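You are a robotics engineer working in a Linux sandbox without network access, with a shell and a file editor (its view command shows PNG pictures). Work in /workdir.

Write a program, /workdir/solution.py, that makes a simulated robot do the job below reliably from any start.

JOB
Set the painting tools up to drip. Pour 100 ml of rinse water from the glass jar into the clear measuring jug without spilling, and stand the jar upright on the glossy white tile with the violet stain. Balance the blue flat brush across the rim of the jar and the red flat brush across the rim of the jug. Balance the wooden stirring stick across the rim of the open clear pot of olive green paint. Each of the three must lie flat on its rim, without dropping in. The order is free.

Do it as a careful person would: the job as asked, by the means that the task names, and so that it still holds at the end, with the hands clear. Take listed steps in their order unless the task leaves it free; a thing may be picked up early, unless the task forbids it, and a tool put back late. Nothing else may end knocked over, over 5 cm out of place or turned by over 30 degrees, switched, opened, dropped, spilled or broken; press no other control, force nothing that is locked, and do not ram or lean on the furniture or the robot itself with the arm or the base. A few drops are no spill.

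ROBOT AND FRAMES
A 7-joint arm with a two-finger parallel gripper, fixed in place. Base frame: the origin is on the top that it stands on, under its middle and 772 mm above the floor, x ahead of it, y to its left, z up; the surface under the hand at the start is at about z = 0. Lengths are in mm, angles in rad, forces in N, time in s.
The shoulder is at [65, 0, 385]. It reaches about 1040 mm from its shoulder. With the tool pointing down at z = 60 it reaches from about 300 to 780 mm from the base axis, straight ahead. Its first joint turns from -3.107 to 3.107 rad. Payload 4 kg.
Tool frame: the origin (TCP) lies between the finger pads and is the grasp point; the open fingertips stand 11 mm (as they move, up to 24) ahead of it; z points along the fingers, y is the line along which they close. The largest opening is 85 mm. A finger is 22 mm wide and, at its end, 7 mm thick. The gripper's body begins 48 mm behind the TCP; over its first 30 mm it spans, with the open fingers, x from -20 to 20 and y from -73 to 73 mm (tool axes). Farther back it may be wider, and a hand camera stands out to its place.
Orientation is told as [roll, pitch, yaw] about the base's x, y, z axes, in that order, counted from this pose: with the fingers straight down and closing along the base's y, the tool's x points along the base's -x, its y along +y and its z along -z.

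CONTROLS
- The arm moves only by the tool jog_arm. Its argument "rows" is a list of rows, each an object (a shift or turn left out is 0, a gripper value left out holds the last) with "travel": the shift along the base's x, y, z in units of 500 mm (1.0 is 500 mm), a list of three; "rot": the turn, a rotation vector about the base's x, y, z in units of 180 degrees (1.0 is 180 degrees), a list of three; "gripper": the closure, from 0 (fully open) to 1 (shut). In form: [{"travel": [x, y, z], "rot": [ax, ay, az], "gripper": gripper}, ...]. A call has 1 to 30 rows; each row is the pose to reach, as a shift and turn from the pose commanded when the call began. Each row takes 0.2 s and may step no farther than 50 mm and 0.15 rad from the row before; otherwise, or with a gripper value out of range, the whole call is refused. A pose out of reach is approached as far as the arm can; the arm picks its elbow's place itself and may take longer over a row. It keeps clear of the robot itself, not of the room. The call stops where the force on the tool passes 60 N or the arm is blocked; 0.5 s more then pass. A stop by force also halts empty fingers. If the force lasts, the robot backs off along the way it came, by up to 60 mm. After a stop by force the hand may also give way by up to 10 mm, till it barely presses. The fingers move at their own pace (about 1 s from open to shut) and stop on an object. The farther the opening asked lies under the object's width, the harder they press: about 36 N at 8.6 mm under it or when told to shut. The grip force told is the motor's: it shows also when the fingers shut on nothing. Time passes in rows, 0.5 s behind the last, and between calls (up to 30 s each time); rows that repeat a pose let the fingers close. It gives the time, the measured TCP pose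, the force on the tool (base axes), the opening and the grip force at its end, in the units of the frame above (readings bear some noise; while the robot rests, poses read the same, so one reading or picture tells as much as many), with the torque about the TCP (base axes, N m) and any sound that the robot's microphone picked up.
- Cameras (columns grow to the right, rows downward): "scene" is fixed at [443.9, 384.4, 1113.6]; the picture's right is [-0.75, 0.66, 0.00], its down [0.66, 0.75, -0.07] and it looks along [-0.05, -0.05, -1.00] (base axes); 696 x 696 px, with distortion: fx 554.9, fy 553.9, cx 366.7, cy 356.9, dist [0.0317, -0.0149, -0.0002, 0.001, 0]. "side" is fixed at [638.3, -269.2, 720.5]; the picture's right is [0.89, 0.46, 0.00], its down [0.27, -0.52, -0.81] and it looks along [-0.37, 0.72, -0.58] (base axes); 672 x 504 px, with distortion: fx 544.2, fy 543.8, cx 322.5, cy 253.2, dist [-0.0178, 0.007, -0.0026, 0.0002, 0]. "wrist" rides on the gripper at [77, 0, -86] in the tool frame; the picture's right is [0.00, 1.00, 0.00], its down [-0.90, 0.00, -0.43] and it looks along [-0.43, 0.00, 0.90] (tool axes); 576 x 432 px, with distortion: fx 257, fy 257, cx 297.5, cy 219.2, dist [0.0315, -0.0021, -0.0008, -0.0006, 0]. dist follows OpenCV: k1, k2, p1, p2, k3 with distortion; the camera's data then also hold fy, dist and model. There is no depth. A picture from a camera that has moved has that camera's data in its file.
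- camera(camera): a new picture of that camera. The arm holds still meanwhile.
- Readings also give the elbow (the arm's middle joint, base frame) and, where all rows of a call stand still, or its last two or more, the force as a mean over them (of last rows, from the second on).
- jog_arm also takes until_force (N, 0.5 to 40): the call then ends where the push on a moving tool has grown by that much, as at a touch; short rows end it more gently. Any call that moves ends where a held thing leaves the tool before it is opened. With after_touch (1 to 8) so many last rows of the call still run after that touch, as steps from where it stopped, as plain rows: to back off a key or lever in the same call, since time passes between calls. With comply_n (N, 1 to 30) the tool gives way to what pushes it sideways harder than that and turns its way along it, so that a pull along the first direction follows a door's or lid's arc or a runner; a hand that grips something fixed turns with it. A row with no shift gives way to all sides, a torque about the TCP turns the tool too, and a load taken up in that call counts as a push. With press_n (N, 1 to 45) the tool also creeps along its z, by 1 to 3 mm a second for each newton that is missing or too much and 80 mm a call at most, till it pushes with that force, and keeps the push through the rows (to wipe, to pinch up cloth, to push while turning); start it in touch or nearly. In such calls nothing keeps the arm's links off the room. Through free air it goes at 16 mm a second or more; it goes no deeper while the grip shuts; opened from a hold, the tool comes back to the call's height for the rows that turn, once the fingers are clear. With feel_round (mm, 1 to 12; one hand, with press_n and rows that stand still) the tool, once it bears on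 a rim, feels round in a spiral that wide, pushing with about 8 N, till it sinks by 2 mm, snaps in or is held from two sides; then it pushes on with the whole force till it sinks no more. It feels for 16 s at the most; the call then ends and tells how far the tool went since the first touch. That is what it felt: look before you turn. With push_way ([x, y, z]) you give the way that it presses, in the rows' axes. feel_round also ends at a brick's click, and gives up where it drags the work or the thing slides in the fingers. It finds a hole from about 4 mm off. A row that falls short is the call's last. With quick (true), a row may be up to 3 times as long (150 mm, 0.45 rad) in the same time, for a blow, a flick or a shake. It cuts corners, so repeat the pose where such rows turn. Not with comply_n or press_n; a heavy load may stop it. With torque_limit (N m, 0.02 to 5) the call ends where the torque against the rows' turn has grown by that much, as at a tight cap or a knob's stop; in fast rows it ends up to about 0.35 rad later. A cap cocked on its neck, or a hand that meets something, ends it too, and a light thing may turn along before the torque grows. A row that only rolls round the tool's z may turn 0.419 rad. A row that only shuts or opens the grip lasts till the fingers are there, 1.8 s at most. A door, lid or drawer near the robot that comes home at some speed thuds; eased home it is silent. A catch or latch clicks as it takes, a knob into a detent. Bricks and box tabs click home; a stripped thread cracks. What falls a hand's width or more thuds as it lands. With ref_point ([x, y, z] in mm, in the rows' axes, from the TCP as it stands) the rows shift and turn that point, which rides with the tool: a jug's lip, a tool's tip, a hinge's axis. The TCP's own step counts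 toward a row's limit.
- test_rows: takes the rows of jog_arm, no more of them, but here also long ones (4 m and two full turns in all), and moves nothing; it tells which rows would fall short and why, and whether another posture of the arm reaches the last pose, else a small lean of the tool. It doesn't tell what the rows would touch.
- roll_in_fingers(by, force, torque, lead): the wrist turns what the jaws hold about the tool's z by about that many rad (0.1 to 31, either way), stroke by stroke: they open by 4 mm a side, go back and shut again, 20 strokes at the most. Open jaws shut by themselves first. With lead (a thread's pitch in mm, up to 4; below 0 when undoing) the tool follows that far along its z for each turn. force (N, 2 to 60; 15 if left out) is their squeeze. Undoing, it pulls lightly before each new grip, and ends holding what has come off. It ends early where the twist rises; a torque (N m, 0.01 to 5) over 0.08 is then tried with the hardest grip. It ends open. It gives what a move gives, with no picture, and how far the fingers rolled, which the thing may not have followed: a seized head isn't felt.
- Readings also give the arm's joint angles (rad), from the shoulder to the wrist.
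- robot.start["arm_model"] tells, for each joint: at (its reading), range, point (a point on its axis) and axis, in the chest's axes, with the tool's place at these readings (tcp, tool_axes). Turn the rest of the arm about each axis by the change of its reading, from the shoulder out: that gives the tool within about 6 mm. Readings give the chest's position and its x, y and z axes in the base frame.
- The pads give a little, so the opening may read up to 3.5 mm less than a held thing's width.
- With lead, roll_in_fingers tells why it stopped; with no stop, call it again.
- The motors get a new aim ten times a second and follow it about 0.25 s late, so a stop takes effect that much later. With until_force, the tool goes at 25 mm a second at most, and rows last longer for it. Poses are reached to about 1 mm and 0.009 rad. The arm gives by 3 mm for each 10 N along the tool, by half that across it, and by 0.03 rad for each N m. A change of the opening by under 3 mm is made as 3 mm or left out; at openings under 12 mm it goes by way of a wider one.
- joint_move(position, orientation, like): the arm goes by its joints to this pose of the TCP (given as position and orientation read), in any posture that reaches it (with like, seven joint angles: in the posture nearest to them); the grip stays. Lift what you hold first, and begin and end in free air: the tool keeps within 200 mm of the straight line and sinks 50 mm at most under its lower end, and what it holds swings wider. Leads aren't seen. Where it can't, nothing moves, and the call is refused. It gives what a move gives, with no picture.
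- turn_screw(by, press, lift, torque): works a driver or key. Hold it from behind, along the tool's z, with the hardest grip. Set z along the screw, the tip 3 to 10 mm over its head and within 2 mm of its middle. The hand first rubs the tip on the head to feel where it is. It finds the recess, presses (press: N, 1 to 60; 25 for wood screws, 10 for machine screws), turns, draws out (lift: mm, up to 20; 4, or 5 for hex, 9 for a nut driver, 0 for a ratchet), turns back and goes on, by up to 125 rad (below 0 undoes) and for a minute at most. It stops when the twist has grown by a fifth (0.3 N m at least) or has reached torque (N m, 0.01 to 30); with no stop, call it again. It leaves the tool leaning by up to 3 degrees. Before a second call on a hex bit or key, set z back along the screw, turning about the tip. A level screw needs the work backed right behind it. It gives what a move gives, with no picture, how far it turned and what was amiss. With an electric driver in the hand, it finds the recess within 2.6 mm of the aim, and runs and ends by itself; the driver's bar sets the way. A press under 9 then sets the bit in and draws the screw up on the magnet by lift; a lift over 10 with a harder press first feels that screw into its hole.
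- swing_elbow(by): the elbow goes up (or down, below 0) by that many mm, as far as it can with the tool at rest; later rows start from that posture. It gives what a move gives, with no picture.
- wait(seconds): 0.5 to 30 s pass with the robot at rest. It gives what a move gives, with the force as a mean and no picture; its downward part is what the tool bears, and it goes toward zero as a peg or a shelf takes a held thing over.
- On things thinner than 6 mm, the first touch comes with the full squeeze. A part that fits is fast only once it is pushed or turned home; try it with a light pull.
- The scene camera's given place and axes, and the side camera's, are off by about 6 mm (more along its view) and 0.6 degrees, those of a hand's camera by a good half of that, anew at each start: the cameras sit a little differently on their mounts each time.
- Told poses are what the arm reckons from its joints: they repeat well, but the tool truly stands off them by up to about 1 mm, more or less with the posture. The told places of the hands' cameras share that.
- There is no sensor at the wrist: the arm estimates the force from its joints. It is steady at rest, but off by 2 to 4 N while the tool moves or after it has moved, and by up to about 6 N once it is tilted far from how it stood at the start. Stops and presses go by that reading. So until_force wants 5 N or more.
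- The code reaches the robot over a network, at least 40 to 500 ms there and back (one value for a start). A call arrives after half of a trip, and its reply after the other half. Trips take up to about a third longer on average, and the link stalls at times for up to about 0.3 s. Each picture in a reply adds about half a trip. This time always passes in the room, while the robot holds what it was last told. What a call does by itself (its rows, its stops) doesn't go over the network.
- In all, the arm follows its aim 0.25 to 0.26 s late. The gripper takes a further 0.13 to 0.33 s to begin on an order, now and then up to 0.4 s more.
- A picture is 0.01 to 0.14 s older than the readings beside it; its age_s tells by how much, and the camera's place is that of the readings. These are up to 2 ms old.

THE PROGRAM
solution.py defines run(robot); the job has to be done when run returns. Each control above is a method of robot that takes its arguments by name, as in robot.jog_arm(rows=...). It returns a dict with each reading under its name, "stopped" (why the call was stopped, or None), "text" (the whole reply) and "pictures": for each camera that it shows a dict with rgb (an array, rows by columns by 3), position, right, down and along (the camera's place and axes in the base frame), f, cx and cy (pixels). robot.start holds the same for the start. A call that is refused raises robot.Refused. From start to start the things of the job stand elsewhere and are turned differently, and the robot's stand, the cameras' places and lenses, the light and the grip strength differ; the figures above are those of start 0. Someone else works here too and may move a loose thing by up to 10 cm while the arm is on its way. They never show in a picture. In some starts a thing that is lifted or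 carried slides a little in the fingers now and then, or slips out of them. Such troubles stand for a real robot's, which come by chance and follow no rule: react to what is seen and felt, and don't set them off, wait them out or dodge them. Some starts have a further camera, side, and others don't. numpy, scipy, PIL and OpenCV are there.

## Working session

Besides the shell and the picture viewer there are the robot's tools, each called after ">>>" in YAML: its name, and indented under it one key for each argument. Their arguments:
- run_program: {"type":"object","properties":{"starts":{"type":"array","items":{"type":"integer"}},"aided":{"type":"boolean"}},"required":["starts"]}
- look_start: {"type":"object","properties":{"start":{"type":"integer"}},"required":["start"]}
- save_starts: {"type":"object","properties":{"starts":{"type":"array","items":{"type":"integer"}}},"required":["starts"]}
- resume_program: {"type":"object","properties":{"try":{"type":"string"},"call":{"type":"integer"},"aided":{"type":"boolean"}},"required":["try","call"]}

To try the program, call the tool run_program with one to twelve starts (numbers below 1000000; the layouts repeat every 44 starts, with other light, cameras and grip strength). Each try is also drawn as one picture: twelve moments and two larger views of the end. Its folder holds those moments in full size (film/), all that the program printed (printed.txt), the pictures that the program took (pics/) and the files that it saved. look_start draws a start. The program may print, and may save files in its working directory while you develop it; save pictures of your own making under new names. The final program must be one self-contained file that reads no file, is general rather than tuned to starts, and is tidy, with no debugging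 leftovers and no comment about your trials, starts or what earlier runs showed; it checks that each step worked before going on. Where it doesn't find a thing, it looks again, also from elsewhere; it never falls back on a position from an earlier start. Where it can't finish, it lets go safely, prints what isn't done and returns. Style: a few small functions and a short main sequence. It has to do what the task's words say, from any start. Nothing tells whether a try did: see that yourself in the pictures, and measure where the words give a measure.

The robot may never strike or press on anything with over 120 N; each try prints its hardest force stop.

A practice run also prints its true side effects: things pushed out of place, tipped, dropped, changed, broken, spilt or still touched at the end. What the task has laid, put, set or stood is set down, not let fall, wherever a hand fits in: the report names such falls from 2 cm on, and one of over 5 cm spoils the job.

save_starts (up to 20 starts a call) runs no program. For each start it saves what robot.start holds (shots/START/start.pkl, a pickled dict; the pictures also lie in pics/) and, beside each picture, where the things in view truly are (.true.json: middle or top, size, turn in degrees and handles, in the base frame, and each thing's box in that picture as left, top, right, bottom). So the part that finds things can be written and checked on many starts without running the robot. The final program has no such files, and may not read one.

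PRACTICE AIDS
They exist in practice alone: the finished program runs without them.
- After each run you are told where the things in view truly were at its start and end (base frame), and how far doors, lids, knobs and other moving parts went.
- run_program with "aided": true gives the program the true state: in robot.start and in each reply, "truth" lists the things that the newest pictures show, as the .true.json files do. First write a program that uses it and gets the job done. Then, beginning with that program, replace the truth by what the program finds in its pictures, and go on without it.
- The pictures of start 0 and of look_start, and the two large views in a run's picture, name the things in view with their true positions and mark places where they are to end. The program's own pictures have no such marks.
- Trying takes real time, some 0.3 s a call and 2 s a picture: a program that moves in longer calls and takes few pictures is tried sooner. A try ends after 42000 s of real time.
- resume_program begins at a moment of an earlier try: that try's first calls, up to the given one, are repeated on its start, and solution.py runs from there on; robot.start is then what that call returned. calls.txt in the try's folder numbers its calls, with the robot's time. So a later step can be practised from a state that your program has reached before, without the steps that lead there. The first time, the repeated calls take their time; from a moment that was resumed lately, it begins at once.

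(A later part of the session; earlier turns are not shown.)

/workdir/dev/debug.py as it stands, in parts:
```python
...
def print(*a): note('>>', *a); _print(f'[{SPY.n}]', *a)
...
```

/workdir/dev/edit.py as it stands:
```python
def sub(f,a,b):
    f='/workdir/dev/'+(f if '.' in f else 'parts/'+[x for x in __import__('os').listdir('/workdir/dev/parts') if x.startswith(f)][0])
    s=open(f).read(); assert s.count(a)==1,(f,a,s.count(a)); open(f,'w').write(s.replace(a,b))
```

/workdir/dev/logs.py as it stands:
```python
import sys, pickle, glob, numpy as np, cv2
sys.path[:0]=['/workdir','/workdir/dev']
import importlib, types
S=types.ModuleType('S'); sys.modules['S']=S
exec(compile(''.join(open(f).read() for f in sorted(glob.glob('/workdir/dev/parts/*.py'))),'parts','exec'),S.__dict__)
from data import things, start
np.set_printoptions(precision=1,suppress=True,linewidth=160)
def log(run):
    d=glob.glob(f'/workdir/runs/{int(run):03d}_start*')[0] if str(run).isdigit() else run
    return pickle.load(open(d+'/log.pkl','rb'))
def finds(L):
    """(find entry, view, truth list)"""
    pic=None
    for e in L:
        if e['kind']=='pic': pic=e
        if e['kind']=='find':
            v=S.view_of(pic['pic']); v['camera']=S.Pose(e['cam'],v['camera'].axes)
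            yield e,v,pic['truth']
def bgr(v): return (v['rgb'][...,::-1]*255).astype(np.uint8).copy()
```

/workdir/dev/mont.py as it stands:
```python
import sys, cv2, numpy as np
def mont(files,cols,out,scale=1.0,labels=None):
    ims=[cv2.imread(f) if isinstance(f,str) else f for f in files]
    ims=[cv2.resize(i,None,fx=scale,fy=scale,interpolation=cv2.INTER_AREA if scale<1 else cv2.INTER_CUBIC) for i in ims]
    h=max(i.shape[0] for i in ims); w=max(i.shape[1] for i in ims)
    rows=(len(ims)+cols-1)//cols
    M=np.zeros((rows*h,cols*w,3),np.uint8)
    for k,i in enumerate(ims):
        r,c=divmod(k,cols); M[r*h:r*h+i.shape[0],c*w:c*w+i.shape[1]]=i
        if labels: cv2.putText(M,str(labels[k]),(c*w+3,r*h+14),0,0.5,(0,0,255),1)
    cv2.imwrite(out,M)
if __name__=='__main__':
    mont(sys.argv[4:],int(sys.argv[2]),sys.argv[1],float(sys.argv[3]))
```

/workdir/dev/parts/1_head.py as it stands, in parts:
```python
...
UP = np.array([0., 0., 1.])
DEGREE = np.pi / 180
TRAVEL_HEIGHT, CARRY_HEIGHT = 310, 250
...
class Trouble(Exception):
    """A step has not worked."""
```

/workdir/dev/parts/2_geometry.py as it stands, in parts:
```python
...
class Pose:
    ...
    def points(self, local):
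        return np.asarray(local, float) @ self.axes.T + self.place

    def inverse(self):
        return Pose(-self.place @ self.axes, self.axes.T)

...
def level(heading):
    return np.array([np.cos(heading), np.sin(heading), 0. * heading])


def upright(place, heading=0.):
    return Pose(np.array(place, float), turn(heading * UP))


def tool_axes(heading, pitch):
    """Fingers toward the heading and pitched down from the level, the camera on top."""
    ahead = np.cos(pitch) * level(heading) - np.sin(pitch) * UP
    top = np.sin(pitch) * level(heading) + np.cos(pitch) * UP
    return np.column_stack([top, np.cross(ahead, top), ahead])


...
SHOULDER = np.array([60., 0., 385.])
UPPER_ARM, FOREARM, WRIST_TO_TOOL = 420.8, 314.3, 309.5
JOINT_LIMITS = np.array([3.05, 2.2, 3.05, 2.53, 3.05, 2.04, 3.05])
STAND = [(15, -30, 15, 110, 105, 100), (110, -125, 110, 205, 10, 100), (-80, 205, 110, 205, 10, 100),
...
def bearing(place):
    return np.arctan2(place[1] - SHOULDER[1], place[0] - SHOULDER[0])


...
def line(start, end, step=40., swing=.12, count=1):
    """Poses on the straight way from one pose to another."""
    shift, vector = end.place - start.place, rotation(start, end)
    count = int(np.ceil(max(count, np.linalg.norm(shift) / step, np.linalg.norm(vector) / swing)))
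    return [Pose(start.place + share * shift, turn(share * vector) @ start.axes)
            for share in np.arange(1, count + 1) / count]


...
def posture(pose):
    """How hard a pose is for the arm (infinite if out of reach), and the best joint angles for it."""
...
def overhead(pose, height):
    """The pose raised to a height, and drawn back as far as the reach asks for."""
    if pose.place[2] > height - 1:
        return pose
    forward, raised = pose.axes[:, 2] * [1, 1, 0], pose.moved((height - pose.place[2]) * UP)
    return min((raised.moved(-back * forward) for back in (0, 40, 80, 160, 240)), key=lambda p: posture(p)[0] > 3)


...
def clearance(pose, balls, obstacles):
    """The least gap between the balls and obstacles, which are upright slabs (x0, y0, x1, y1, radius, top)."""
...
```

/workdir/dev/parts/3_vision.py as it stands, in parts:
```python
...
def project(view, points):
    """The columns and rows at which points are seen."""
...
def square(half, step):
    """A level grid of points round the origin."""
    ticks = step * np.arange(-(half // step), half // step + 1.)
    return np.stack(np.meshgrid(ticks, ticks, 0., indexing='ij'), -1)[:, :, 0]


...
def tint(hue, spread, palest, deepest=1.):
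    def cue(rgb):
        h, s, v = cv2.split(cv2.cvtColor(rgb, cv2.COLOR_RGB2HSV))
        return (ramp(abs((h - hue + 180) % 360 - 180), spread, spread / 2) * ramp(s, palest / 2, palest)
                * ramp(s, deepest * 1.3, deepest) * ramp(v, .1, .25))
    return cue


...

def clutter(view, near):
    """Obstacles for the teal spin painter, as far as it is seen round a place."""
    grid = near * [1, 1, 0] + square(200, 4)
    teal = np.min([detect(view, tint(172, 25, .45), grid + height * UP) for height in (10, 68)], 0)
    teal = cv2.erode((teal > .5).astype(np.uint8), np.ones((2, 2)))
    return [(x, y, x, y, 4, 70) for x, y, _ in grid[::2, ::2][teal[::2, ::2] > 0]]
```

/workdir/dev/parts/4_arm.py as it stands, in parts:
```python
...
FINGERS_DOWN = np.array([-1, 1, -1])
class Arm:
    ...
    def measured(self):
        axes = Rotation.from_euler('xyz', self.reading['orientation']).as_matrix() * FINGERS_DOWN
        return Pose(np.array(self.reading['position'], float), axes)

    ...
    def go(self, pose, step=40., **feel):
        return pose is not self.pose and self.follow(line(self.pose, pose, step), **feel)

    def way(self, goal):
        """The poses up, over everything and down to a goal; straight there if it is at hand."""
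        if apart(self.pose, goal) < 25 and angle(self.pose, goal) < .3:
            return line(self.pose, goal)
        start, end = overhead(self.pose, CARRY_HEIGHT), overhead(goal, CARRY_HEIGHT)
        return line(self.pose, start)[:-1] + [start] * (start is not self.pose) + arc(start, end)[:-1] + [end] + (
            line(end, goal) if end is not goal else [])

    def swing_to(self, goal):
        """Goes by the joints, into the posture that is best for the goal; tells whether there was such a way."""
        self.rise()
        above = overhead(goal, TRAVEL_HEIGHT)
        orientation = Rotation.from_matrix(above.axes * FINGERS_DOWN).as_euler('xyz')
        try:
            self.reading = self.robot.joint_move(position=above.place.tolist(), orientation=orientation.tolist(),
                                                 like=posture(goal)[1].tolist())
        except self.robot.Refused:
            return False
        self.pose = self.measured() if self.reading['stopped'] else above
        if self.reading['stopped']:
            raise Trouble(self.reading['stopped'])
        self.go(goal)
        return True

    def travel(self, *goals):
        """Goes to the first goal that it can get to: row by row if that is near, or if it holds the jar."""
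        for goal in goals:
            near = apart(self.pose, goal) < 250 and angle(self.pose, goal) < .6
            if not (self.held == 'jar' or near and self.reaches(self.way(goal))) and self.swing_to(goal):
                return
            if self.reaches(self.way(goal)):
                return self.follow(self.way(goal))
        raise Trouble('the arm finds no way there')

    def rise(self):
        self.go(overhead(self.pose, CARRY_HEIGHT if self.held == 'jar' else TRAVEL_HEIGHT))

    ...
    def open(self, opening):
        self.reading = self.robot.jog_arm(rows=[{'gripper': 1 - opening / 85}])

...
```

>>> run_program:
  starts: [0,1,3,20,22,34]
  aided: true

```text
start 0: the program ran to its end; ended at 345 s after 193 calls; force stops 0; side effects: none; picture: runs/012_start0/film.png
truly, at the start (base frame, mm): rinse jar middle [416.0, 339.0, 50.0], turned -91.0 degrees; measuring jug middle [324.0, 213.0, 73.0], turned -36.0 degrees; mixing tile middle [659.0, 570.0, 4.0], turned 91.0 degrees; flat brush middle [429.0, 622.0, 8.0], turned -132.0 degrees; stirring stick middle [233.0, 530.0, 2.0], turned 135.0 degrees; pot of olive paint middle [485.0, 526.0, 27.0], turned -134.0 degrees; flat brush middle [385.0, 651.0, 8.0], turned -137.0 degrees; pouring medium pump middle [-14.0, 690.0, 200.0], slid to -0.0 (shut 0.0, open 13.0); pot of pink paint middle [28.0, 495.0, 27.0], turned 37.0 degrees; pot lid middle [-88.0, 513.0, 50.0], turned 45.0 degrees; pot of yellow paint middle [-35.0, 438.0, 27.0], turned 37.0 degrees; mixing cup middle [85.0, 559.0, 27.0], turned 45.0 degrees; canvas middle [138.0, 399.0, 9.0], turned 42.0 degrees; pot lid middle [-85.0, 601.0, 50.0], turned 55.0 degrees; pot of white paint middle [-88.0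, 513.0, 27.0], turned 45.0 degrees; pot of red paint middle [-88.0, 371.0, 27.0], turned 37.0 degrees
truly, at the end (base frame, mm): rinse jar middle [416.0, 339.0, 50.0], turned -91.0 degrees; measuring jug middle [324.0, 213.0, 73.0], turned -36.0 degrees; mixing tile middle [659.0, 570.0, 4.0], turned 91.0 degrees; flat brush middle [418.0, 352.0, 107.0], turned -106.0 degrees; stirring stick middle [485.0, 527.0, 56.0], turned 135.0 degrees; pot of olive paint middle [485.0, 526.0, 27.0], turned -134.0 degrees; flat brush middle [312.0, 215.0, 151.0], turned 104.0 degrees; canvas middle [138.0, 399.0, 9.0], turned 42.0 degrees; canvas middle [11.0, 272.0, 9.0], turned 47.0 degrees
truly, parts that move: pouring medium pump slides from 0 (shut) to 13 (open) mm: -0 at the start, -0 to -0 on the way, -0 at the end; speed dial turns from 0 (shut) to 120 (open) degrees: 0 at the start, 0 to 0 on the way, 0 at the end; spin painter lid turns from 0 (shut) to 98 (open) degrees: -0 at the start, -0 to -0 on the way, -0 at the end; spin platter turns from 0 (shut) to 360 (open) degrees: -0 at the start, -0 to -0 on the way, 0 at the end; heat switch turns from 8 (shut) to -8 (open) degrees: 8 at the start, 8 to 8 on the way, 8 at the end
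[193] real 433 s, cpu 52 s

start 1: the program ran to its end; ended at 380 s after 240 calls; force stops 0; side effects: none; picture: runs/012_start1/film.png
truly, at the start (base frame, mm): rinse jar middle [406.0, 470.0, 50.0], turned -85.0 degrees; measuring jug middle [562.0, 804.0, 73.0], turned 86.0 degrees; mixing tile middle [95.0, 286.0, 4.0], turned -140.0 degrees; flat brush middle [314.0, 262.0, 8.0], turned 48.0 degrees; stirring stick middle [509.0, 354.0, 2.0], turned -45.0 degrees; pot of olive paint middle [322.0, 591.0, 27.0], turned 133.0 degrees; flat brush middle [357.0, 233.0, 8.0], turned 43.0 degrees; speed dial middle [339.0, 85.0, 81.0], turned to 0.0 degrees (shut 0.0, open 120.0)
truly, at the end (base frame, mm): rinse jar middle [406.0, 470.0, 50.0], turned -85.0 degrees; measuring jug middle [562.0, 804.0, 73.0], turned 86.0 degrees; mixing tile middle [95.0, 286.0, 4.0], turned -140.0 degrees; flat brush middle [395.0, 460.0, 107.0], turned 60.0 degrees; stirring stick middle [323.0, 594.0, 56.0], turned 15.0 degrees; pot of olive paint middle [322.0, 591.0, 27.0], turned 133.0 degrees; flat brush middle [356.0, 235.0, 8.0], turned 43.0 degrees; speed dial middle [339.0, 85.0, 81.0], turned to 0.0 degrees (shut 0.0, open 120.0); spin painter lid middle [541.0, 10.0, 165.0], turned to -0.0 degrees (shut 0.0, open 98.0); mixing cup middle [608.0, 255.0, 27.0], turned -135.0 degrees; spin platter middle [541.0, 11.0, 91.0], turned to -0.0 degrees (shut 0.0, open 360.0); spin painter middle [519.0, 33.0, 80.0], turned -135.0 degrees; heat switch middle [284.0, -101.0, 279.0], turned to 8.0 degrees (shut 8.0, open -8.0); pouring medium pump middle [756.0, 194.0, 200.0], slid to -0.0 (shut 0.0, open 13.0); mixing cup middle [658.0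, 325.0, 27.0], turned -135.0 degrees; canvas middle [604.0, 484.0, 9.0], turned -138.0 degrees
truly, parts that move: speed dial turns from 0 (shut) to 120 (open) degrees: 0 at the start, 0 to 0 on the way, 0 at the end; heat switch turns from 8 (shut) to -8 (open) degrees: 8 at the start, 8 to 8 on the way, 8 at the end; pouring medium pump slides from 0 (shut) to 13 (open) mm: -0 at the start, -0 to -0 on the way, -0 at the end; spin painter lid turns from 0 (shut) to 98 (open) degrees: -0 at the start, -0 to -0 on the way, -0 at the end; spin platter turns from 0 (shut) to 360 (open) degrees: -0 at the start, -0 to -0 on the way, -0 at the end; dial turns from 0 (shut) to 355 (open) degrees: 0 at the start, 0 to 0 on the way, 0 at the end; drying cabinet door turns from 0 (shut) to 115 (open) degrees: 0 at the start, 0 to 0 on the way, 0 at the end
[198] balance: the arm finds no way there
[213] balance: the arm finds no way there
[228] balance: the arm finds no way there
[240] real 446 s, cpu 52 s

start 3: the program ran to its end; ended at 289 s after 199 calls; force stops 0; side effects: none; picture: runs/012_start3/film.png
truly, at the start (base frame, mm): rinse jar middle [460.0, 403.0, 50.0], turned 45.0 degrees; measuring jug middle [362.0, 295.0, 73.0], turned 49.0 degrees; mixing tile middle [600.0, 484.0, 4.0], turned 16.0 degrees; flat brush middle [429.0, 622.0, 8.0], turned -132.0 degrees; stirring stick middle [223.0, 552.0, 2.0], turned -67.0 degrees; pot of olive paint middle [341.0, 474.0, 27.0], turned -81.0 degrees; flat brush middle [385.0, 651.0, 8.0], turned -137.0 degrees; pouring medium pump middle [-14.0, 690.0, 200.0], slid to -0.0 (shut 0.0, open 13.0); pot lid middle [-88.0, 513.0, 50.0], turned 45.0 degrees; pot of pink paint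 middle [28.0, 495.0, 27.0], turned 37.0 degrees; pot of yellow paint middle [-35.0, 438.0, 27.0], turned 37.0 degrees; mixing cup middle [85.0, 559.0, 27.0], turned 45.0 degrees; pot lid middle [-85.0, 601.0, 50.0], turned 55.0 degrees; pot of white paint middle [-88.0, 513.0, 27.0], turned 45.0 degrees; canvas middle [138.0, 399.0, 9.0], turned 42.0 degrees; pot of red paint middle [-88.0, 371.0, 27.0], turned 37.0 degrees
truly, at the end (base frame, mm): rinse jar middle [460.0, 403.0, 50.0], turned 45.0 degrees; measuring jug middle [362.0, 295.0, 73.0], turned 49.0 degrees; mixing tile middle [600.0, 484.0, 4.0], turned 16.0 degrees; flat brush middle [473.0, 404.0, 107.0], turned 179.0 degrees; stirring stick middle [341.0, 474.0, 56.0], turned -105.0 degrees; pot of olive paint middle [341.0, 474.0, 27.0], turned -81.0 degrees; flat brush middle [383.0, 653.0, 8.0], turned -137.0 degrees; speed dial middle [404.0, 799.0, 81.0], turned to 0.0 degrees (shut 0.0, open 120.0); spin painter lid middle [201.0, 874.0, 165.0], turned to -0.0 degrees (shut 0.0, open 98.0); heat switch middle [459.0, 984.0, 279.0], turned to 8.0 degrees (shut 8.0, open -8.0); spin platter middle [202.0, 873.0, 91.0], turned to 0.0 degrees (shut 0.0, open 360.0); spin painter middle [224.0, 851.0, 80.0], turned 45.0 degrees; mixing cup middle [134.0, 629.0, 27.0], turned 45.0 degrees; pouring medium pump middle [-14.0, 690.0, 200.0], slid to -0.0 (shut 0.0, open 13.0); mixing cup middle [85.0, 559.0, 27.0], turned 45.0 degrees
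truly, parts that move: pouring medium pump slides from 0 (shut) to 13 (open) mm: -0 at the start, -0 to -0 on the way, -0 at the end; speed dial turns from 0 (shut) to 120 (open) degrees: 0 at the start, 0 to 0 on the way, 0 at the end; spin painter lid turns from 0 (shut) to 98 (open) degrees: -0 at the start, -0 to -0 on the way, -0 at the end; spin platter turns from 0 (shut) to 360 (open) degrees: -0 at the start, -0 to -0 on the way, 0 at the end; heat switch turns from 8 (shut) to -8 (open) degrees: 8 at the start, 8 to 8 on the way, 8 at the end
[160] balance: the fingers have missed the red
[177] balance: something is in the way
[194] balance: something is in the way
[199] real 394 s, cpu 51 s

start 20: the program ran to its end; ended at 475 s after 215 calls; force stops 0; side effects: none; picture: runs/012_start20/film.png
truly, at the start (base frame, mm): rinse jar middle [671.0, 199.0, 50.0], turned -159.0 degrees; measuring jug middle [969.0, 121.0, 73.0], turned -172.0 degrees; mixing tile middle [281.0, 119.0, 4.0], turned 21.0 degrees; flat brush middle [407.0, -37.0, 8.0], turned 3.0 degrees; stirring stick middle [732.0, 56.0, 2.0], turned 165.0 degrees; pot of olive paint middle [541.0, 40.0, 27.0], turned -179.0 degrees; flat brush middle [417.0, -88.0, 8.0], turned -2.0 degrees
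truly, at the end (base frame, mm): rinse jar middle [671.0, 199.0, 50.0], turned -159.0 degrees; measuring jug middle [969.0, 121.0, 73.0], turned -172.0 degrees; mixing tile middle [281.0, 119.0, 4.0], turned 21.0 degrees; flat brush middle [661.0, 204.0, 107.0], turned -15.0 degrees; stirring stick middle [541.0, 39.0, 56.0], turned 150.0 degrees; pot of olive paint middle [541.0, 40.0, 27.0], turned -179.0 degrees; flat brush middle [417.0, -88.0, 8.0], turned -2.0 degrees; speed dial middle [300.0, -180.0, 81.0], turned to 0.0 degrees (shut 0.0, open 120.0); spin painter lid middle [390.0, -376.0, 165.0], turned to -0.0 degrees (shut 0.0, open 98.0); heat switch middle [130.0, -272.0, 279.0], turned to 8.0 degrees (shut 8.0, open -8.0); spin platter middle [390.0, -375.0, 91.0], turned to 0.0 degrees (shut 0.0, open 360.0); mixing cup middle [610.0, -250.0, 27.0], turned 180.0 degrees; spin painter middle [390.0, -344.0, 80.0], turned 180.0 degrees; pouring medium pump middle [672.0, -398.0, 200.0], slid to -0.0 (shut 0.0, open 13.0); mixing cup middle [695.0, -235.0, 27.0], turned 180.0 degrees; canvas middle [770.0, -85.0, 9.0], turned 177.0 degrees
truly, parts that move: speed dial turns from 0 (shut) to 120 (open) degrees: 0 at the start, 0 to 0 on the way, 0 at the end; spin painter lid turns from 0 (shut) to 98 (open) degrees: -0 at the start, -0 to -0 on the way, -0 at the end; spin platter turns from 0 (shut) to 360 (open) degrees: -0 at the start, -0 to -0 on the way, 0 at the end; pouring medium pump slides from 0 (shut) to 13 (open) mm: -0 at the start, -0 to -0 on the way, -0 at the end; heat switch turns from 8 (shut) to -8 (open) degrees: 8 at the start, 8 to 8 on the way, 8 at the end
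[178] balance: something is in the way
[194] balance: something is in the way
[210] balance: something is in the way
[215] real 506 s, cpu 50 s

start 22: the program ran to its end; ended at 278 s after 195 calls; force stops 0; side effects: none; picture: runs/012_start22/film.png
truly, at the start (base frame, mm): rinse jar middle [615.0, 464.0, 50.0], turned -151.0 degrees; measuring jug middle [419.0, 283.0, 73.0], turned -146.0 degrees; mixing tile middle [815.0, 642.0, 4.0], turned 114.0 degrees; flat brush middle [499.0, 622.0, 8.0], turned -132.0 degrees; stirring stick middle [304.0, 530.0, 2.0], turned 135.0 degrees; pot of olive paint middle [410.0, 491.0, 27.0], turned 139.0 degrees; flat brush middle [456.0, 651.0, 8.0], turned -137.0 degrees
truly, at the end (base frame, mm): rinse jar middle [615.0, 464.0, 50.0], turned -151.0 degrees; measuring jug middle [419.0, 283.0, 73.0], turned -146.0 degrees; mixing tile middle [815.0, 642.0, 4.0], turned 114.0 degrees; flat brush middle [623.0, 475.0, 107.0], turned -135.0 degrees; stirring stick middle [409.0, 490.0, 56.0], turned 135.0 degrees; pot of olive paint middle [410.0, 491.0, 27.0], turned 139.0 degrees; flat brush middle [437.0, 288.0, 152.0], turned 165.0 degrees; canvas middle [209.0, 399.0, 9.0], turned 42.0 degrees; canvas middle [81.0, 272.0, 9.0], turned 47.0 degrees
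truly, parts that move: speed dial turns from 0 (shut) to 120 (open) degrees: 0 at the start, 0 to 0 on the way, 0 at the end; pouring medium pump slides from 0 (shut) to 13 (open) mm: -0 at the start, -0 to -0 on the way, -0 at the end; spin painter lid turns from 0 (shut) to 98 (open) degrees: -0 at the start, -0 to -0 on the way, -0 at the end; spin platter turns from 0 (shut) to 360 (open) degrees: -0 at the start, -0 to -0 on the way, -0 at the end; heat switch turns from 8 (shut) to -8 (open) degrees: 8 at the start, 8 to 8 on the way, 8 at the end
[195] real 369 s, cpu 51 s

start 34: the program ran to its end; ended at 284 s after 181 calls; force stops 0; side effects: none; picture: runs/012_start34/film.png
truly, at the start (base frame, mm): rinse jar middle [552.0, 342.0, 50.0], turned 107.0 degrees; measuring jug middle [294.0, 248.0, 73.0], turned 53.0 degrees; mixing tile middle [810.0, 626.0, 4.0], turned 140.0 degrees; flat brush middle [499.0, 622.0, 8.0], turned -132.0 degrees; stirring stick middle [395.0, 350.0, 2.0], turned -47.0 degrees; pot of olive paint middle [403.0, 444.0, 27.0], turned -83.0 degrees; flat brush middle [456.0, 651.0, 8.0], turned -137.0 degrees; pouring medium pump middle [57.0, 690.0, 200.0], slid to -0.0 (shut 0.0, open 13.0); pot lid middle [-18.0, 513.0, 50.0], turned 45.0 degrees; pot of pink paint middle [-173.0, 342.0, 83.0], turned -7.0 degrees
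truly, at the end (base frame, mm): rinse jar middle [552.0, 342.0, 50.0], turned 107.0 degrees; measuring jug middle [294.0, 248.0, 73.0], turned 53.0 degrees; mixing tile middle [810.0, 626.0, 4.0], turned 140.0 degrees; flat brush middle [561.0, 349.0, 107.0], turned -150.0 degrees; stirring stick middle [404.0, 443.0, 56.0], turned -45.0 degrees; pot of olive paint middle [403.0, 444.0, 27.0], turned -83.0 degrees; flat brush middle [278.0, 240.0, 152.0], turned -15.0 degrees; canvas middle [209.0, 400.0, 9.0], turned 42.0 degrees; canvas middle [81.0, 272.0, 9.0], turned 47.0 degrees
truly, parts that move: pouring medium pump slides from 0 (shut) to 13 (open) mm: -0 at the start, -0 to -0 on the way, -0 at the end; speed dial turns from 0 (shut) to 120 (open) degrees: 0 at the start, 0 to 0 on the way, 0 at the end; spin painter lid turns from 0 (shut) to 98 (open) degrees: -0 at the start, -0 to -0 on the way, -0 at the end; spin platter turns from 0 (shut) to 360 (open) degrees: -0 at the start, -0 to -0 on the way, -0 at the end; heat switch turns from 8 (shut) to -8 (open) degrees: 8 at the start, 8 to 8 on the way, 8 at the end
[181] real 379 s, cpu 52 s
```

```bash
cd /workdir; for s in 1 3 20; do echo "== $s"; awk '/find red .* share 1.0/{c++} c>=2' runs/012_start$s/trace.txt | head -14 | cut -c1-190; done; echo; grep -h "share 0.5" runs/012*/trace.txt | awk '{print $4,$5,$8=="NONE"?"NONE":"",$NF}' | sort | awk '{a[$1]=a[$1]" | "$2" "$3" "$4} END{for(k in a)print k,a[k]}'; grep -h REFUSED runs/012*/trace.txt | wc -l;  grep -h -A8 "find blue .* share 1.0" runs/012_start1/trace.txt | sed -n 3,24p | cut -c1-170
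```

```text
== 1
[174 299s] find red 0.81 share 1.0  [357.4 235.5   0. ] h43 off 1
[180 318s] find red 0.71 share 0.5  [356.4 234.5   0. ] h43 off 1
[180 318s] approach red -> [370.3 253.5  24.7] az-125 pitch49 roll-10 q[ 0.6  1.3 -0.4  1.2 -2.7 -1.5 -0.4]
   [182] jog_arm stopped stopped in row 7: the force on the tool chang [370.2, 253.7, 28.2] [-0.5, 0.3, 1.0]
[182 323s] lower touch True at 17.5 over goal, F [-0.5, 0.3, 1.0]
[184 326s] close red gap 12.4 grip [21.8  4.6 29.2] az-169 pitch49 roll-10 q[ 0.6  1.3 -0.4  1.2 -2.7 -1.5 -0.4]
   REFUSED joint_move it found no way there; nothing moved
   short: would fall short: row 15, 16 (row 15: joint 5, 7 at its end (1 is at the shoulder); short by 10.0 mm and 0.122 rad; another posture of the arm reaches the last pose)
   REFUSED joint_move it found no way there; nothing moved
   short: would fall short: row 15, 16 (row 15: joint 5, 7 at its end (1 is at the shoulder); short by 19.0 mm and 0.157 rad; another posture of the arm reaches the last pose)
   REFUSED joint_move it found no way there; nothing moved
[195 337s] find jug 0.55 share 1.0  [560.4 790.5   0. ] h-94 off 1
   REFUSED joint_move it found no way there; nothing moved
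   short: would fall short: row 5, 6, 7, 8 (row 5: joint 5, 7 at its end (1 is at the shoulder); short by 9.0 mm and 0.07 rad; another posture of the arm reaches the last pose)
== 3
[149 233s] find red 0.80 share 1.0  [384.1 649.8   0. ] h-137 off 0
[155 239s] find red 0.82 share 0.5  [382.1 646.8   0. ] h-137 off 4
[155 239s] approach red -> [376.5 642.7  25.5] az43 pitch75 roll0 q[ 1.2  1.2  0.2  1.  -0.1  0.7 -0.4]
   [156] jog_arm stopped stopped in row 5: the force on the tool chang [377.2, 641.5, 35.2] [-0.2, -1.5, 2.7]
   [158] jog_arm stopped stopped in row 4: the force on the tool chang [378.0, 644.0, 36.3] [-1.0, 0.5, 4.3]
[158 244s] lower touch True at 24.8 over goal, F [-1.0, 0.5, 4.3]
>> balance: the fingers have missed the red
[169 255s] find red 0.82 share 1.0  [383.1 651.8   0. ] h-137 off 2
[175 261s] find red 0.83 share 0.5  [380.1 648.8   0. ] h-137 off 4
[175 261s] approach red -> [375.5 644.7  25.5] az43 pitch75 roll0 q[ 1.2  1.2  0.2  1.  -0.   0.7 -0.4]
   [176] jog_arm stopped stopped in row 5: the force on the tool chang [376.6, 643.6, 40.9] [-2.6, -4.8, 2.2]
   [177] jog_arm stopped stopped in row 2: the force on the tool chang [378.2, 645.0, 38.6] [-1.6, -1.3, 3.1]
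>> balance: something is in the way
[186 273s] find red 0.82 share 1.0  [383.1 651.8   0. ] h-137 off 0
== 20
[170 354s] find red 0.80 share 1.0  [417.7 -86.7   0. ] h-2 off 0
[176 372s] find red 0.68 share 0.5  [413.7 -86.7   0. ] h-2 off 4
[176 372s] approach red -> [439.4 -87.4  25.1] az178 pitch50 roll0 q[-0.4  1.3 -0.5  1.3 -2.7 -1.4 -0.2]
   [177] jog_arm stopped stopped in row 4: the force on the tool chang [440.4, -86.6, 47.5] [0.5, 1.0, 1.5]
   [178] jog_arm stopped stopped in row 3: the force on the tool chang [440.8, -86.2, 45.8] [0.4, 2.9, 3.5]
>> balance: something is in the way
[186 399s] find red 0.80 share 1.0  [417.7 -86.7   0. ] h-2 off 0
[192 417s] find red 0.68 share 0.5  [415.7 -86.7   0. ] h-2 off 2
[192 417s] approach red -> [439.4 -87.4  25.1] az178 pitch50 roll0 q[-0.4  1.3 -0.5  1.3 -2.7 -1.4 -0.2]
   [193] jog_arm stopped stopped in row 4: the force on the tool chang [440.8, -86.7, 47.2] [0.4, 0.7, 3.6]
   [194] jog_arm stopped stopped in row 3: the force on the tool chang [440.4, -86.4, 45.6] [-0.1, 1.8, 4.5]
>> balance: something is in the way
[202 441s] find red 0.80 share 1.0  [417.7 -86.7   0. ] h-2 off 0
[208 463s] find red 0.67 share 0.5  [415.7 -86.7   0. ] h-2 off 2

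jar  | 0.26 136  | 0.27 136  | 0.27 73  | 0.28 73  | 0.29 2  | 0.30 3  | 0.30 84  | 0.31 3  | 0.33 3 
red  | 0.57 73  | 0.67 2  | 0.68 2  | 0.68 4  | 0.71 1  | 0.75 5  | 0.82 4  | 0.82 4  | 0.82 4  | 0.83 4  | 0.83 4 
pot  | 0.24 0  | 0.26 0  | 0.31 1  | 0.32 1  | 0.37 1  | 0.38 2 
jug  | 0.30 1  | 0.31 1  | 0.39 2 
stick  | 0.59 1  | 0.60 1  | 0.62 1  | 0.63 1  | 0.64 1  | 0.64 1 
blue  | 0.49 51  | 0.63 66  | 0.81 3  | 0.82 4  | 0.83 4  | 0.84 0  | 0.84 4  | 0.84 5 
14
[64 143s] find tile 0.47 share 1.0  [ 95.4 287.5   0. ] h40 off 6
[64 143s] find stain 0.49 share 1.0  [ 99.4 298.5   0. ] h40 off 12
[70 158s] find blue 0.82 share 1.0  [313.4 265.5   0. ] h48 off 1
[76 165s] find blue 0.63 share 0.5  [300.4 330.5   0. ] h42 off 66
[82 172s] find blue 0.84 share 1.0  [303.4 332.5   0. ] h43 off 68
[88 178s] find blue 0.84 share 0.5  [301.4 329.5   0. ] h43 off 4
[88 178s] approach blue -> [314.4 342.7  23.5] az43 pitch90 roll0 q[ 0.9  0.9 -0.   1.9  0.   0.3 -0.2]
   [90] jog_arm stopped stopped in row 10: the force on the tool chan [315.1, 342.6, 23.8] [-1.8, -0.8, 3.1]
[90 183s] lower touch True at 14.3 over goal, F [-1.8, -0.8, 3.1]
[92 186s] close blue gap 13.6 grip [15.5 -0.6 24.8] az9 pitch90 roll-0 q[ 0.9  0.9 -0.   1.9  0.   0.3 -0.2]
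[98 192s] find jar 0.73 share 1.0  [403.4 473.5   0. ] h60 off 3
[104 197s] find jar 0.28 share 0.5  [445.4 413.5   0. ] h60 off 73
[110 202s] find jar 0.73 share 1.0  [403.4 473.5   0. ] h60 off 0
--
[126 221s] find blue 0.84 share 1.0  [394.4 463.1 100. ] h60 off 3
[128 222s] find jar 0.58 share 0.6  [406.4 472.5   0. ] h60 off 3
[134 235s] find stick 0.63 share 1.0  [508.4 355.5   0. ] h135 off 1
[140 242s] find stick 0.63 share 0.5  [507.4 356.5   0. ] h135 off 1
[140 242s] approach stick -> [508.4 355.5  23.5] az-45 pitch90 roll0 q[ 0.7  1.   0.   1.4  0.   0.7 -1.4]
   [142] jog_arm stopped stopped in row 10: the force on the tool chan [508.7, 355.4, 23.8] [-0.5, 0.3, 2.8]
[142 247s] lower touch True at 14.3 over goal, F [-0.5, 0.3, 2.8]
[144 250s] close stick gap 18.0 grip [-0.3 -0.1 23.8] az-180 pitch90 roll0 q[ 0.7  1.1  0.   1.4 -0.   0.7 -1.4]
```

```bash
cd /workdir && cat > /tmp/t7.py <<'EOF'
import sys; sys.path.insert(0,'/workdir/dev')
from logs import *
from mont import mont
ims=[];labs=[]
for s in (0,1,3,20,22,34):
    L=log(f'/workdir/runs/012_start{s}'); 
    for e,v,t in [f for f in finds(L) if f[0]['name']=='red' and f[0]['share']==1 and f[0]['near'][0][2]==0][:2]:
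        p=S.upright(*e['got']); c=np.array(S.clutter(v,p.place)); im=bgr(v)
        for x,y,*_ in c: cv2.circle(im,tuple(S.project(v,np.array([x,y,68.])).astype(int)),1,(0,0,255),-1)
        loc=p.inverse().points(np.c_[c[:,:2],c[:,0]*0]); m=abs(loc[:,0]-15)<40
        ims.append(im); labs.append(f"{s} n={len(c)} nearest {abs(loc[m,1]).min() if m.any() else -1:.0f}")
mont(ims,4,'/workdir/view/m.png',.7,labs)
for d in sorted(glob.glob('/workdir/runs/012*/trace.txt')): print(d,[l.split()[0] for a,l in zip(open(d),list(open(d))[1:]) if 'REFUSED' in a])
EOF
python /tmp/t7.py
```

```text
Traceback (most recent call last):
  File "/tmp/t7.py", line 10, in <module>
    loc=p.inverse().points(np.c_[c[:,:2],c[:,0]*0]); m=abs(loc[:,0]-15)<40
                                 ~^^^^^^
IndexError: too many indices for array: array is 1-dimensional, but 2 were indexed
```

View /workdir/view/m.png

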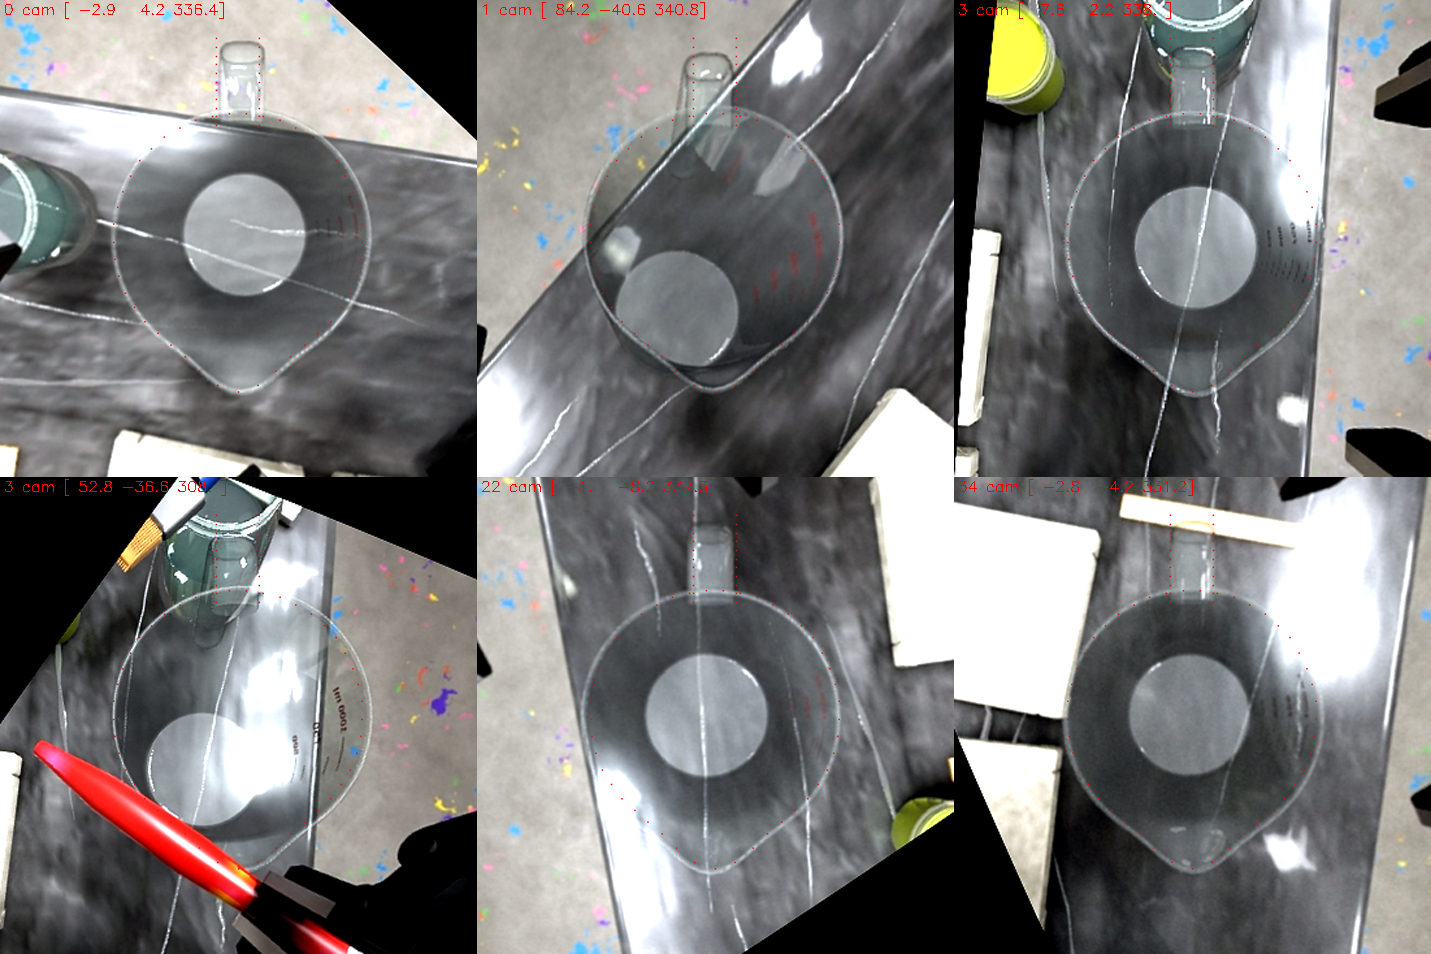

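```bash
cd /workdir && sed -i 's/c=np.array(S.clutter(v,p.place));/c=np.array(S.clutter(v,p.place)).reshape(-1,6);/' /tmp/t7.py && python /tmp/t7.py
```

```text
/workdir/runs/012_start0/trace.txt []
/workdir/runs/012_start1/trace.txt ['REFUSED', '[17', '[64', 'short:', 'short:', '[195', 'short:', 'short:', 'short:', 'short:', 'short:', 'short:', 'short:', '[234']
/workdir/runs/012_start20/trace.txt []
/workdir/runs/012_start22/trace.txt []
/workdir/runs/012_start3/trace.txt []
/workdir/runs/012_start34/trace.txt []
```

View /workdir/view/m.png

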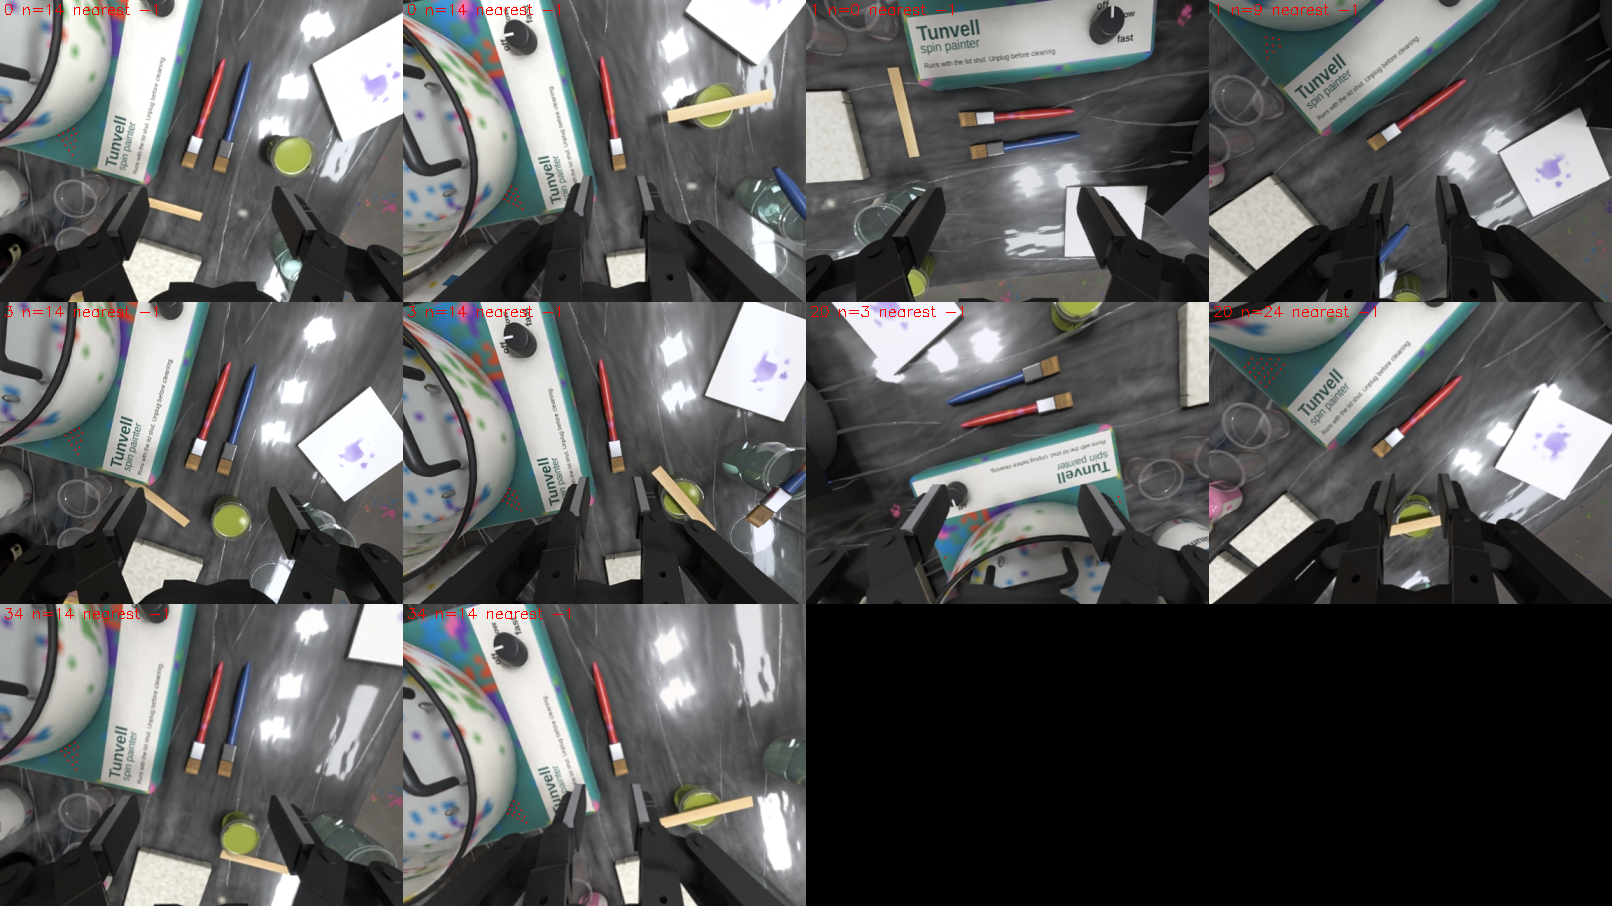

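```bash
cd /workdir && python - <<'EOF'
import sys; sys.path.insert(0,'dev')
from edit import sub
s=open('dev/parts/3_vision.py').read()
a=s.index('def clutter')
s=s[:a]+'''def clutter(view, near):
    """The walls of the teal spin painter as obstacles, as far as it is seen round a place."""
    teal = np.uint8(tint(172, 25, .45)(view['rgb']) > .5)
    count, patches, stats, _ = cv2.connectedComponentsWithStats(cv2.dilate(teal, np.ones((15, 15))))
    if count < 2 or stats[1:, cv2.CC_STAT_AREA].max() < 2500:
        return []
    largest = teal * (patches == 1 + stats[1:, cv2.CC_STAT_AREA].argmax())
    outline = cv2.fillConvexPoly(0 * teal, cv2.convexHull(cv2.findNonZero(largest)), 1)
    grid = near * [1, 1, 0] + square(250, 2)
    foot, top = (cv2.remap(outline, project(view, grid + height * UP), None, cv2.INTER_NEAREST) for height in (0, 70))
    covered = np.float32(grid[foot & top > 0][:, :2])
    corners = cv2.convexHull(covered)[:, 0] if len(covered) else covered
    return [(*start, *end, 2, 72) for start, end in zip(corners, np.roll(corners, 1, 0))]

'''
open('dev/parts/3_vision.py','w').write(s)
sub('2',"JOINT_LIMITS = np.array([3.05, 2.2, 3.05, 2.53, 3.05, 2.04, 3.05])","JOINT_LIMITS = np.array([3.05, 2.2, 3.05, 2.53, 2.2, 2.04, 3.05])")
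s=open('dev/parts/4_arm.py').read()
a=s.index('    def swing_to'); b=s.index('    def travel')
s=s[:a]+'''    def swing(self, pose, like):
        """Goes by the joints, into the posture that is best for another pose; tells whether there was such a way."""
        orientation = Rotation.from_matrix(pose.axes * FINGERS_DOWN).as_euler('xyz')
        try:
            self.reading = self.robot.joint_move(position=pose.place.tolist(), orientation=orientation.tolist(),
                                                 like=posture(like)[1].tolist())
        except self.robot.Refused:
            return False
        self.pose = self.measured() if self.reading['stopped'] else pose
        if self.reading['stopped']:
            raise Trouble(self.reading['stopped'])
        return True

    def swing_over(self, goal):
        """Swings to a pose over the goal, if need be by way of an easy one."""
        self.rise()
        above, toward = overhead(goal, TRAVEL_HEIGHT), bearing(self.pose.place + goal.place)
        easy = Pose(SHOULDER + 500 * level(toward), tool_axes(toward, 80 * DEGREE))
        return self.swing(above, goal) or self.swing(easy, easy) and self.swing(above, goal)

'''+s[b:]
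s=s.replace("""and self.swing_to(goal):
                return
""","""and self.swing_over(goal):
                return self.go(goal)
""")
open('dev/parts/4_arm.py','w').write(s)
EOF
python - <<'EOF'
s=open('/tmp/t7.py').read()
s=s.replace("for x,y,*_ in c: cv2.circle(im,tuple(S.project(v,np.array([x,y,68.])).astype(int)),1,(0,0,255),-1)","for x,y,x2,y2,*_ in c: cv2.line(im,*[tuple(S.project(v,np.array([a,b,70.])).astype(int)) for a,b in((x,y),(x2,y2))],(0,0,255),1)")
s=s.replace("""loc=p.inverse().points(np.c_[c[:,:2],c[:,0]*0]); m=abs(loc[:,0]-15)<40""","""g=S.clearance(p,np.array([[15,0,0,0.]]),c) if len(c) else -1""").replace("{abs(loc[m,1]).min() if m.any() else -1:.0f}","{g:.0f}").replace("f[0]['name']=='red' and f[0]['share']==1 and f[0]['near'][0][2]==0][:2]","f[0]['name'] in('red','stick') and f[0]['share']==1 and f[0]['near'][0][2]==0 and f[0]['got']][1:4]")
open('/tmp/t7.py','w').write(s.split('for d in sorted')[0].replace("mont(ims,4,'/workdir/view/m.png',.7","mont(ims,6,'/workdir/view/m.png',.55"))
EOF
python /tmp/t7.py
```

```text
(no output)
```

View /workdir/view/m.png

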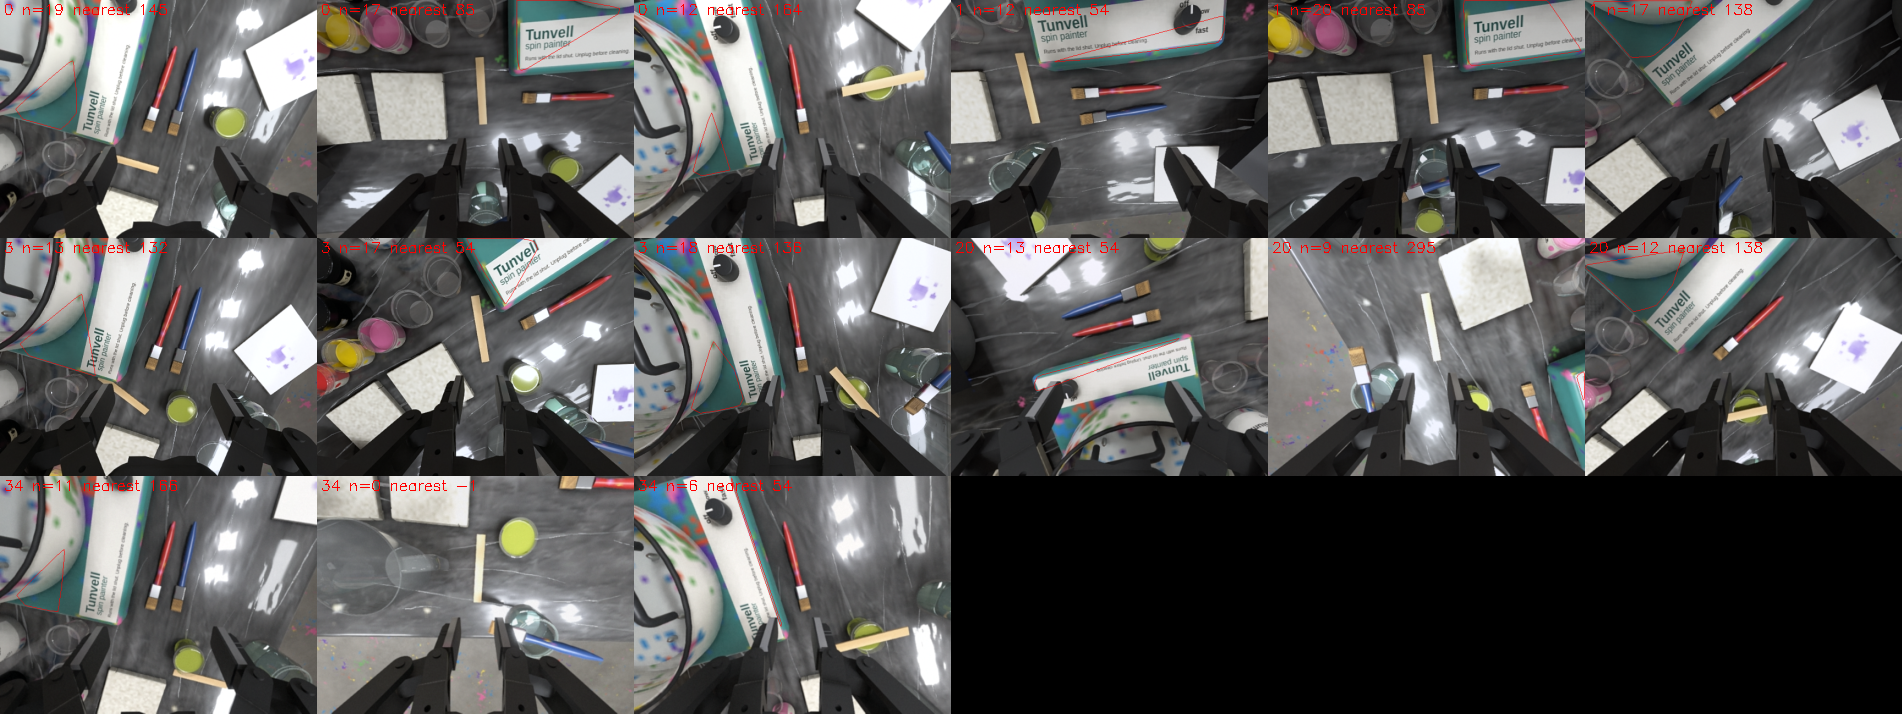

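```bash
cd /workdir && python - <<'EOF'
import sys; sys.path.insert(0,'dev')
from edit import sub
sub('3',"teal = np.uint8(tint(172, 25, .45)(view['rgb']) > .5)","teal = cv2.medianBlur(np.uint8(tint(175, 25, .55)(view['rgb']) > .5), 3)")
sub('3',"np.ones((15, 15))","np.ones((61, 61))")
sub('3',"< 2500","< 9000")
EOF
python /tmp/t7.py
```

```text
(no output)
```

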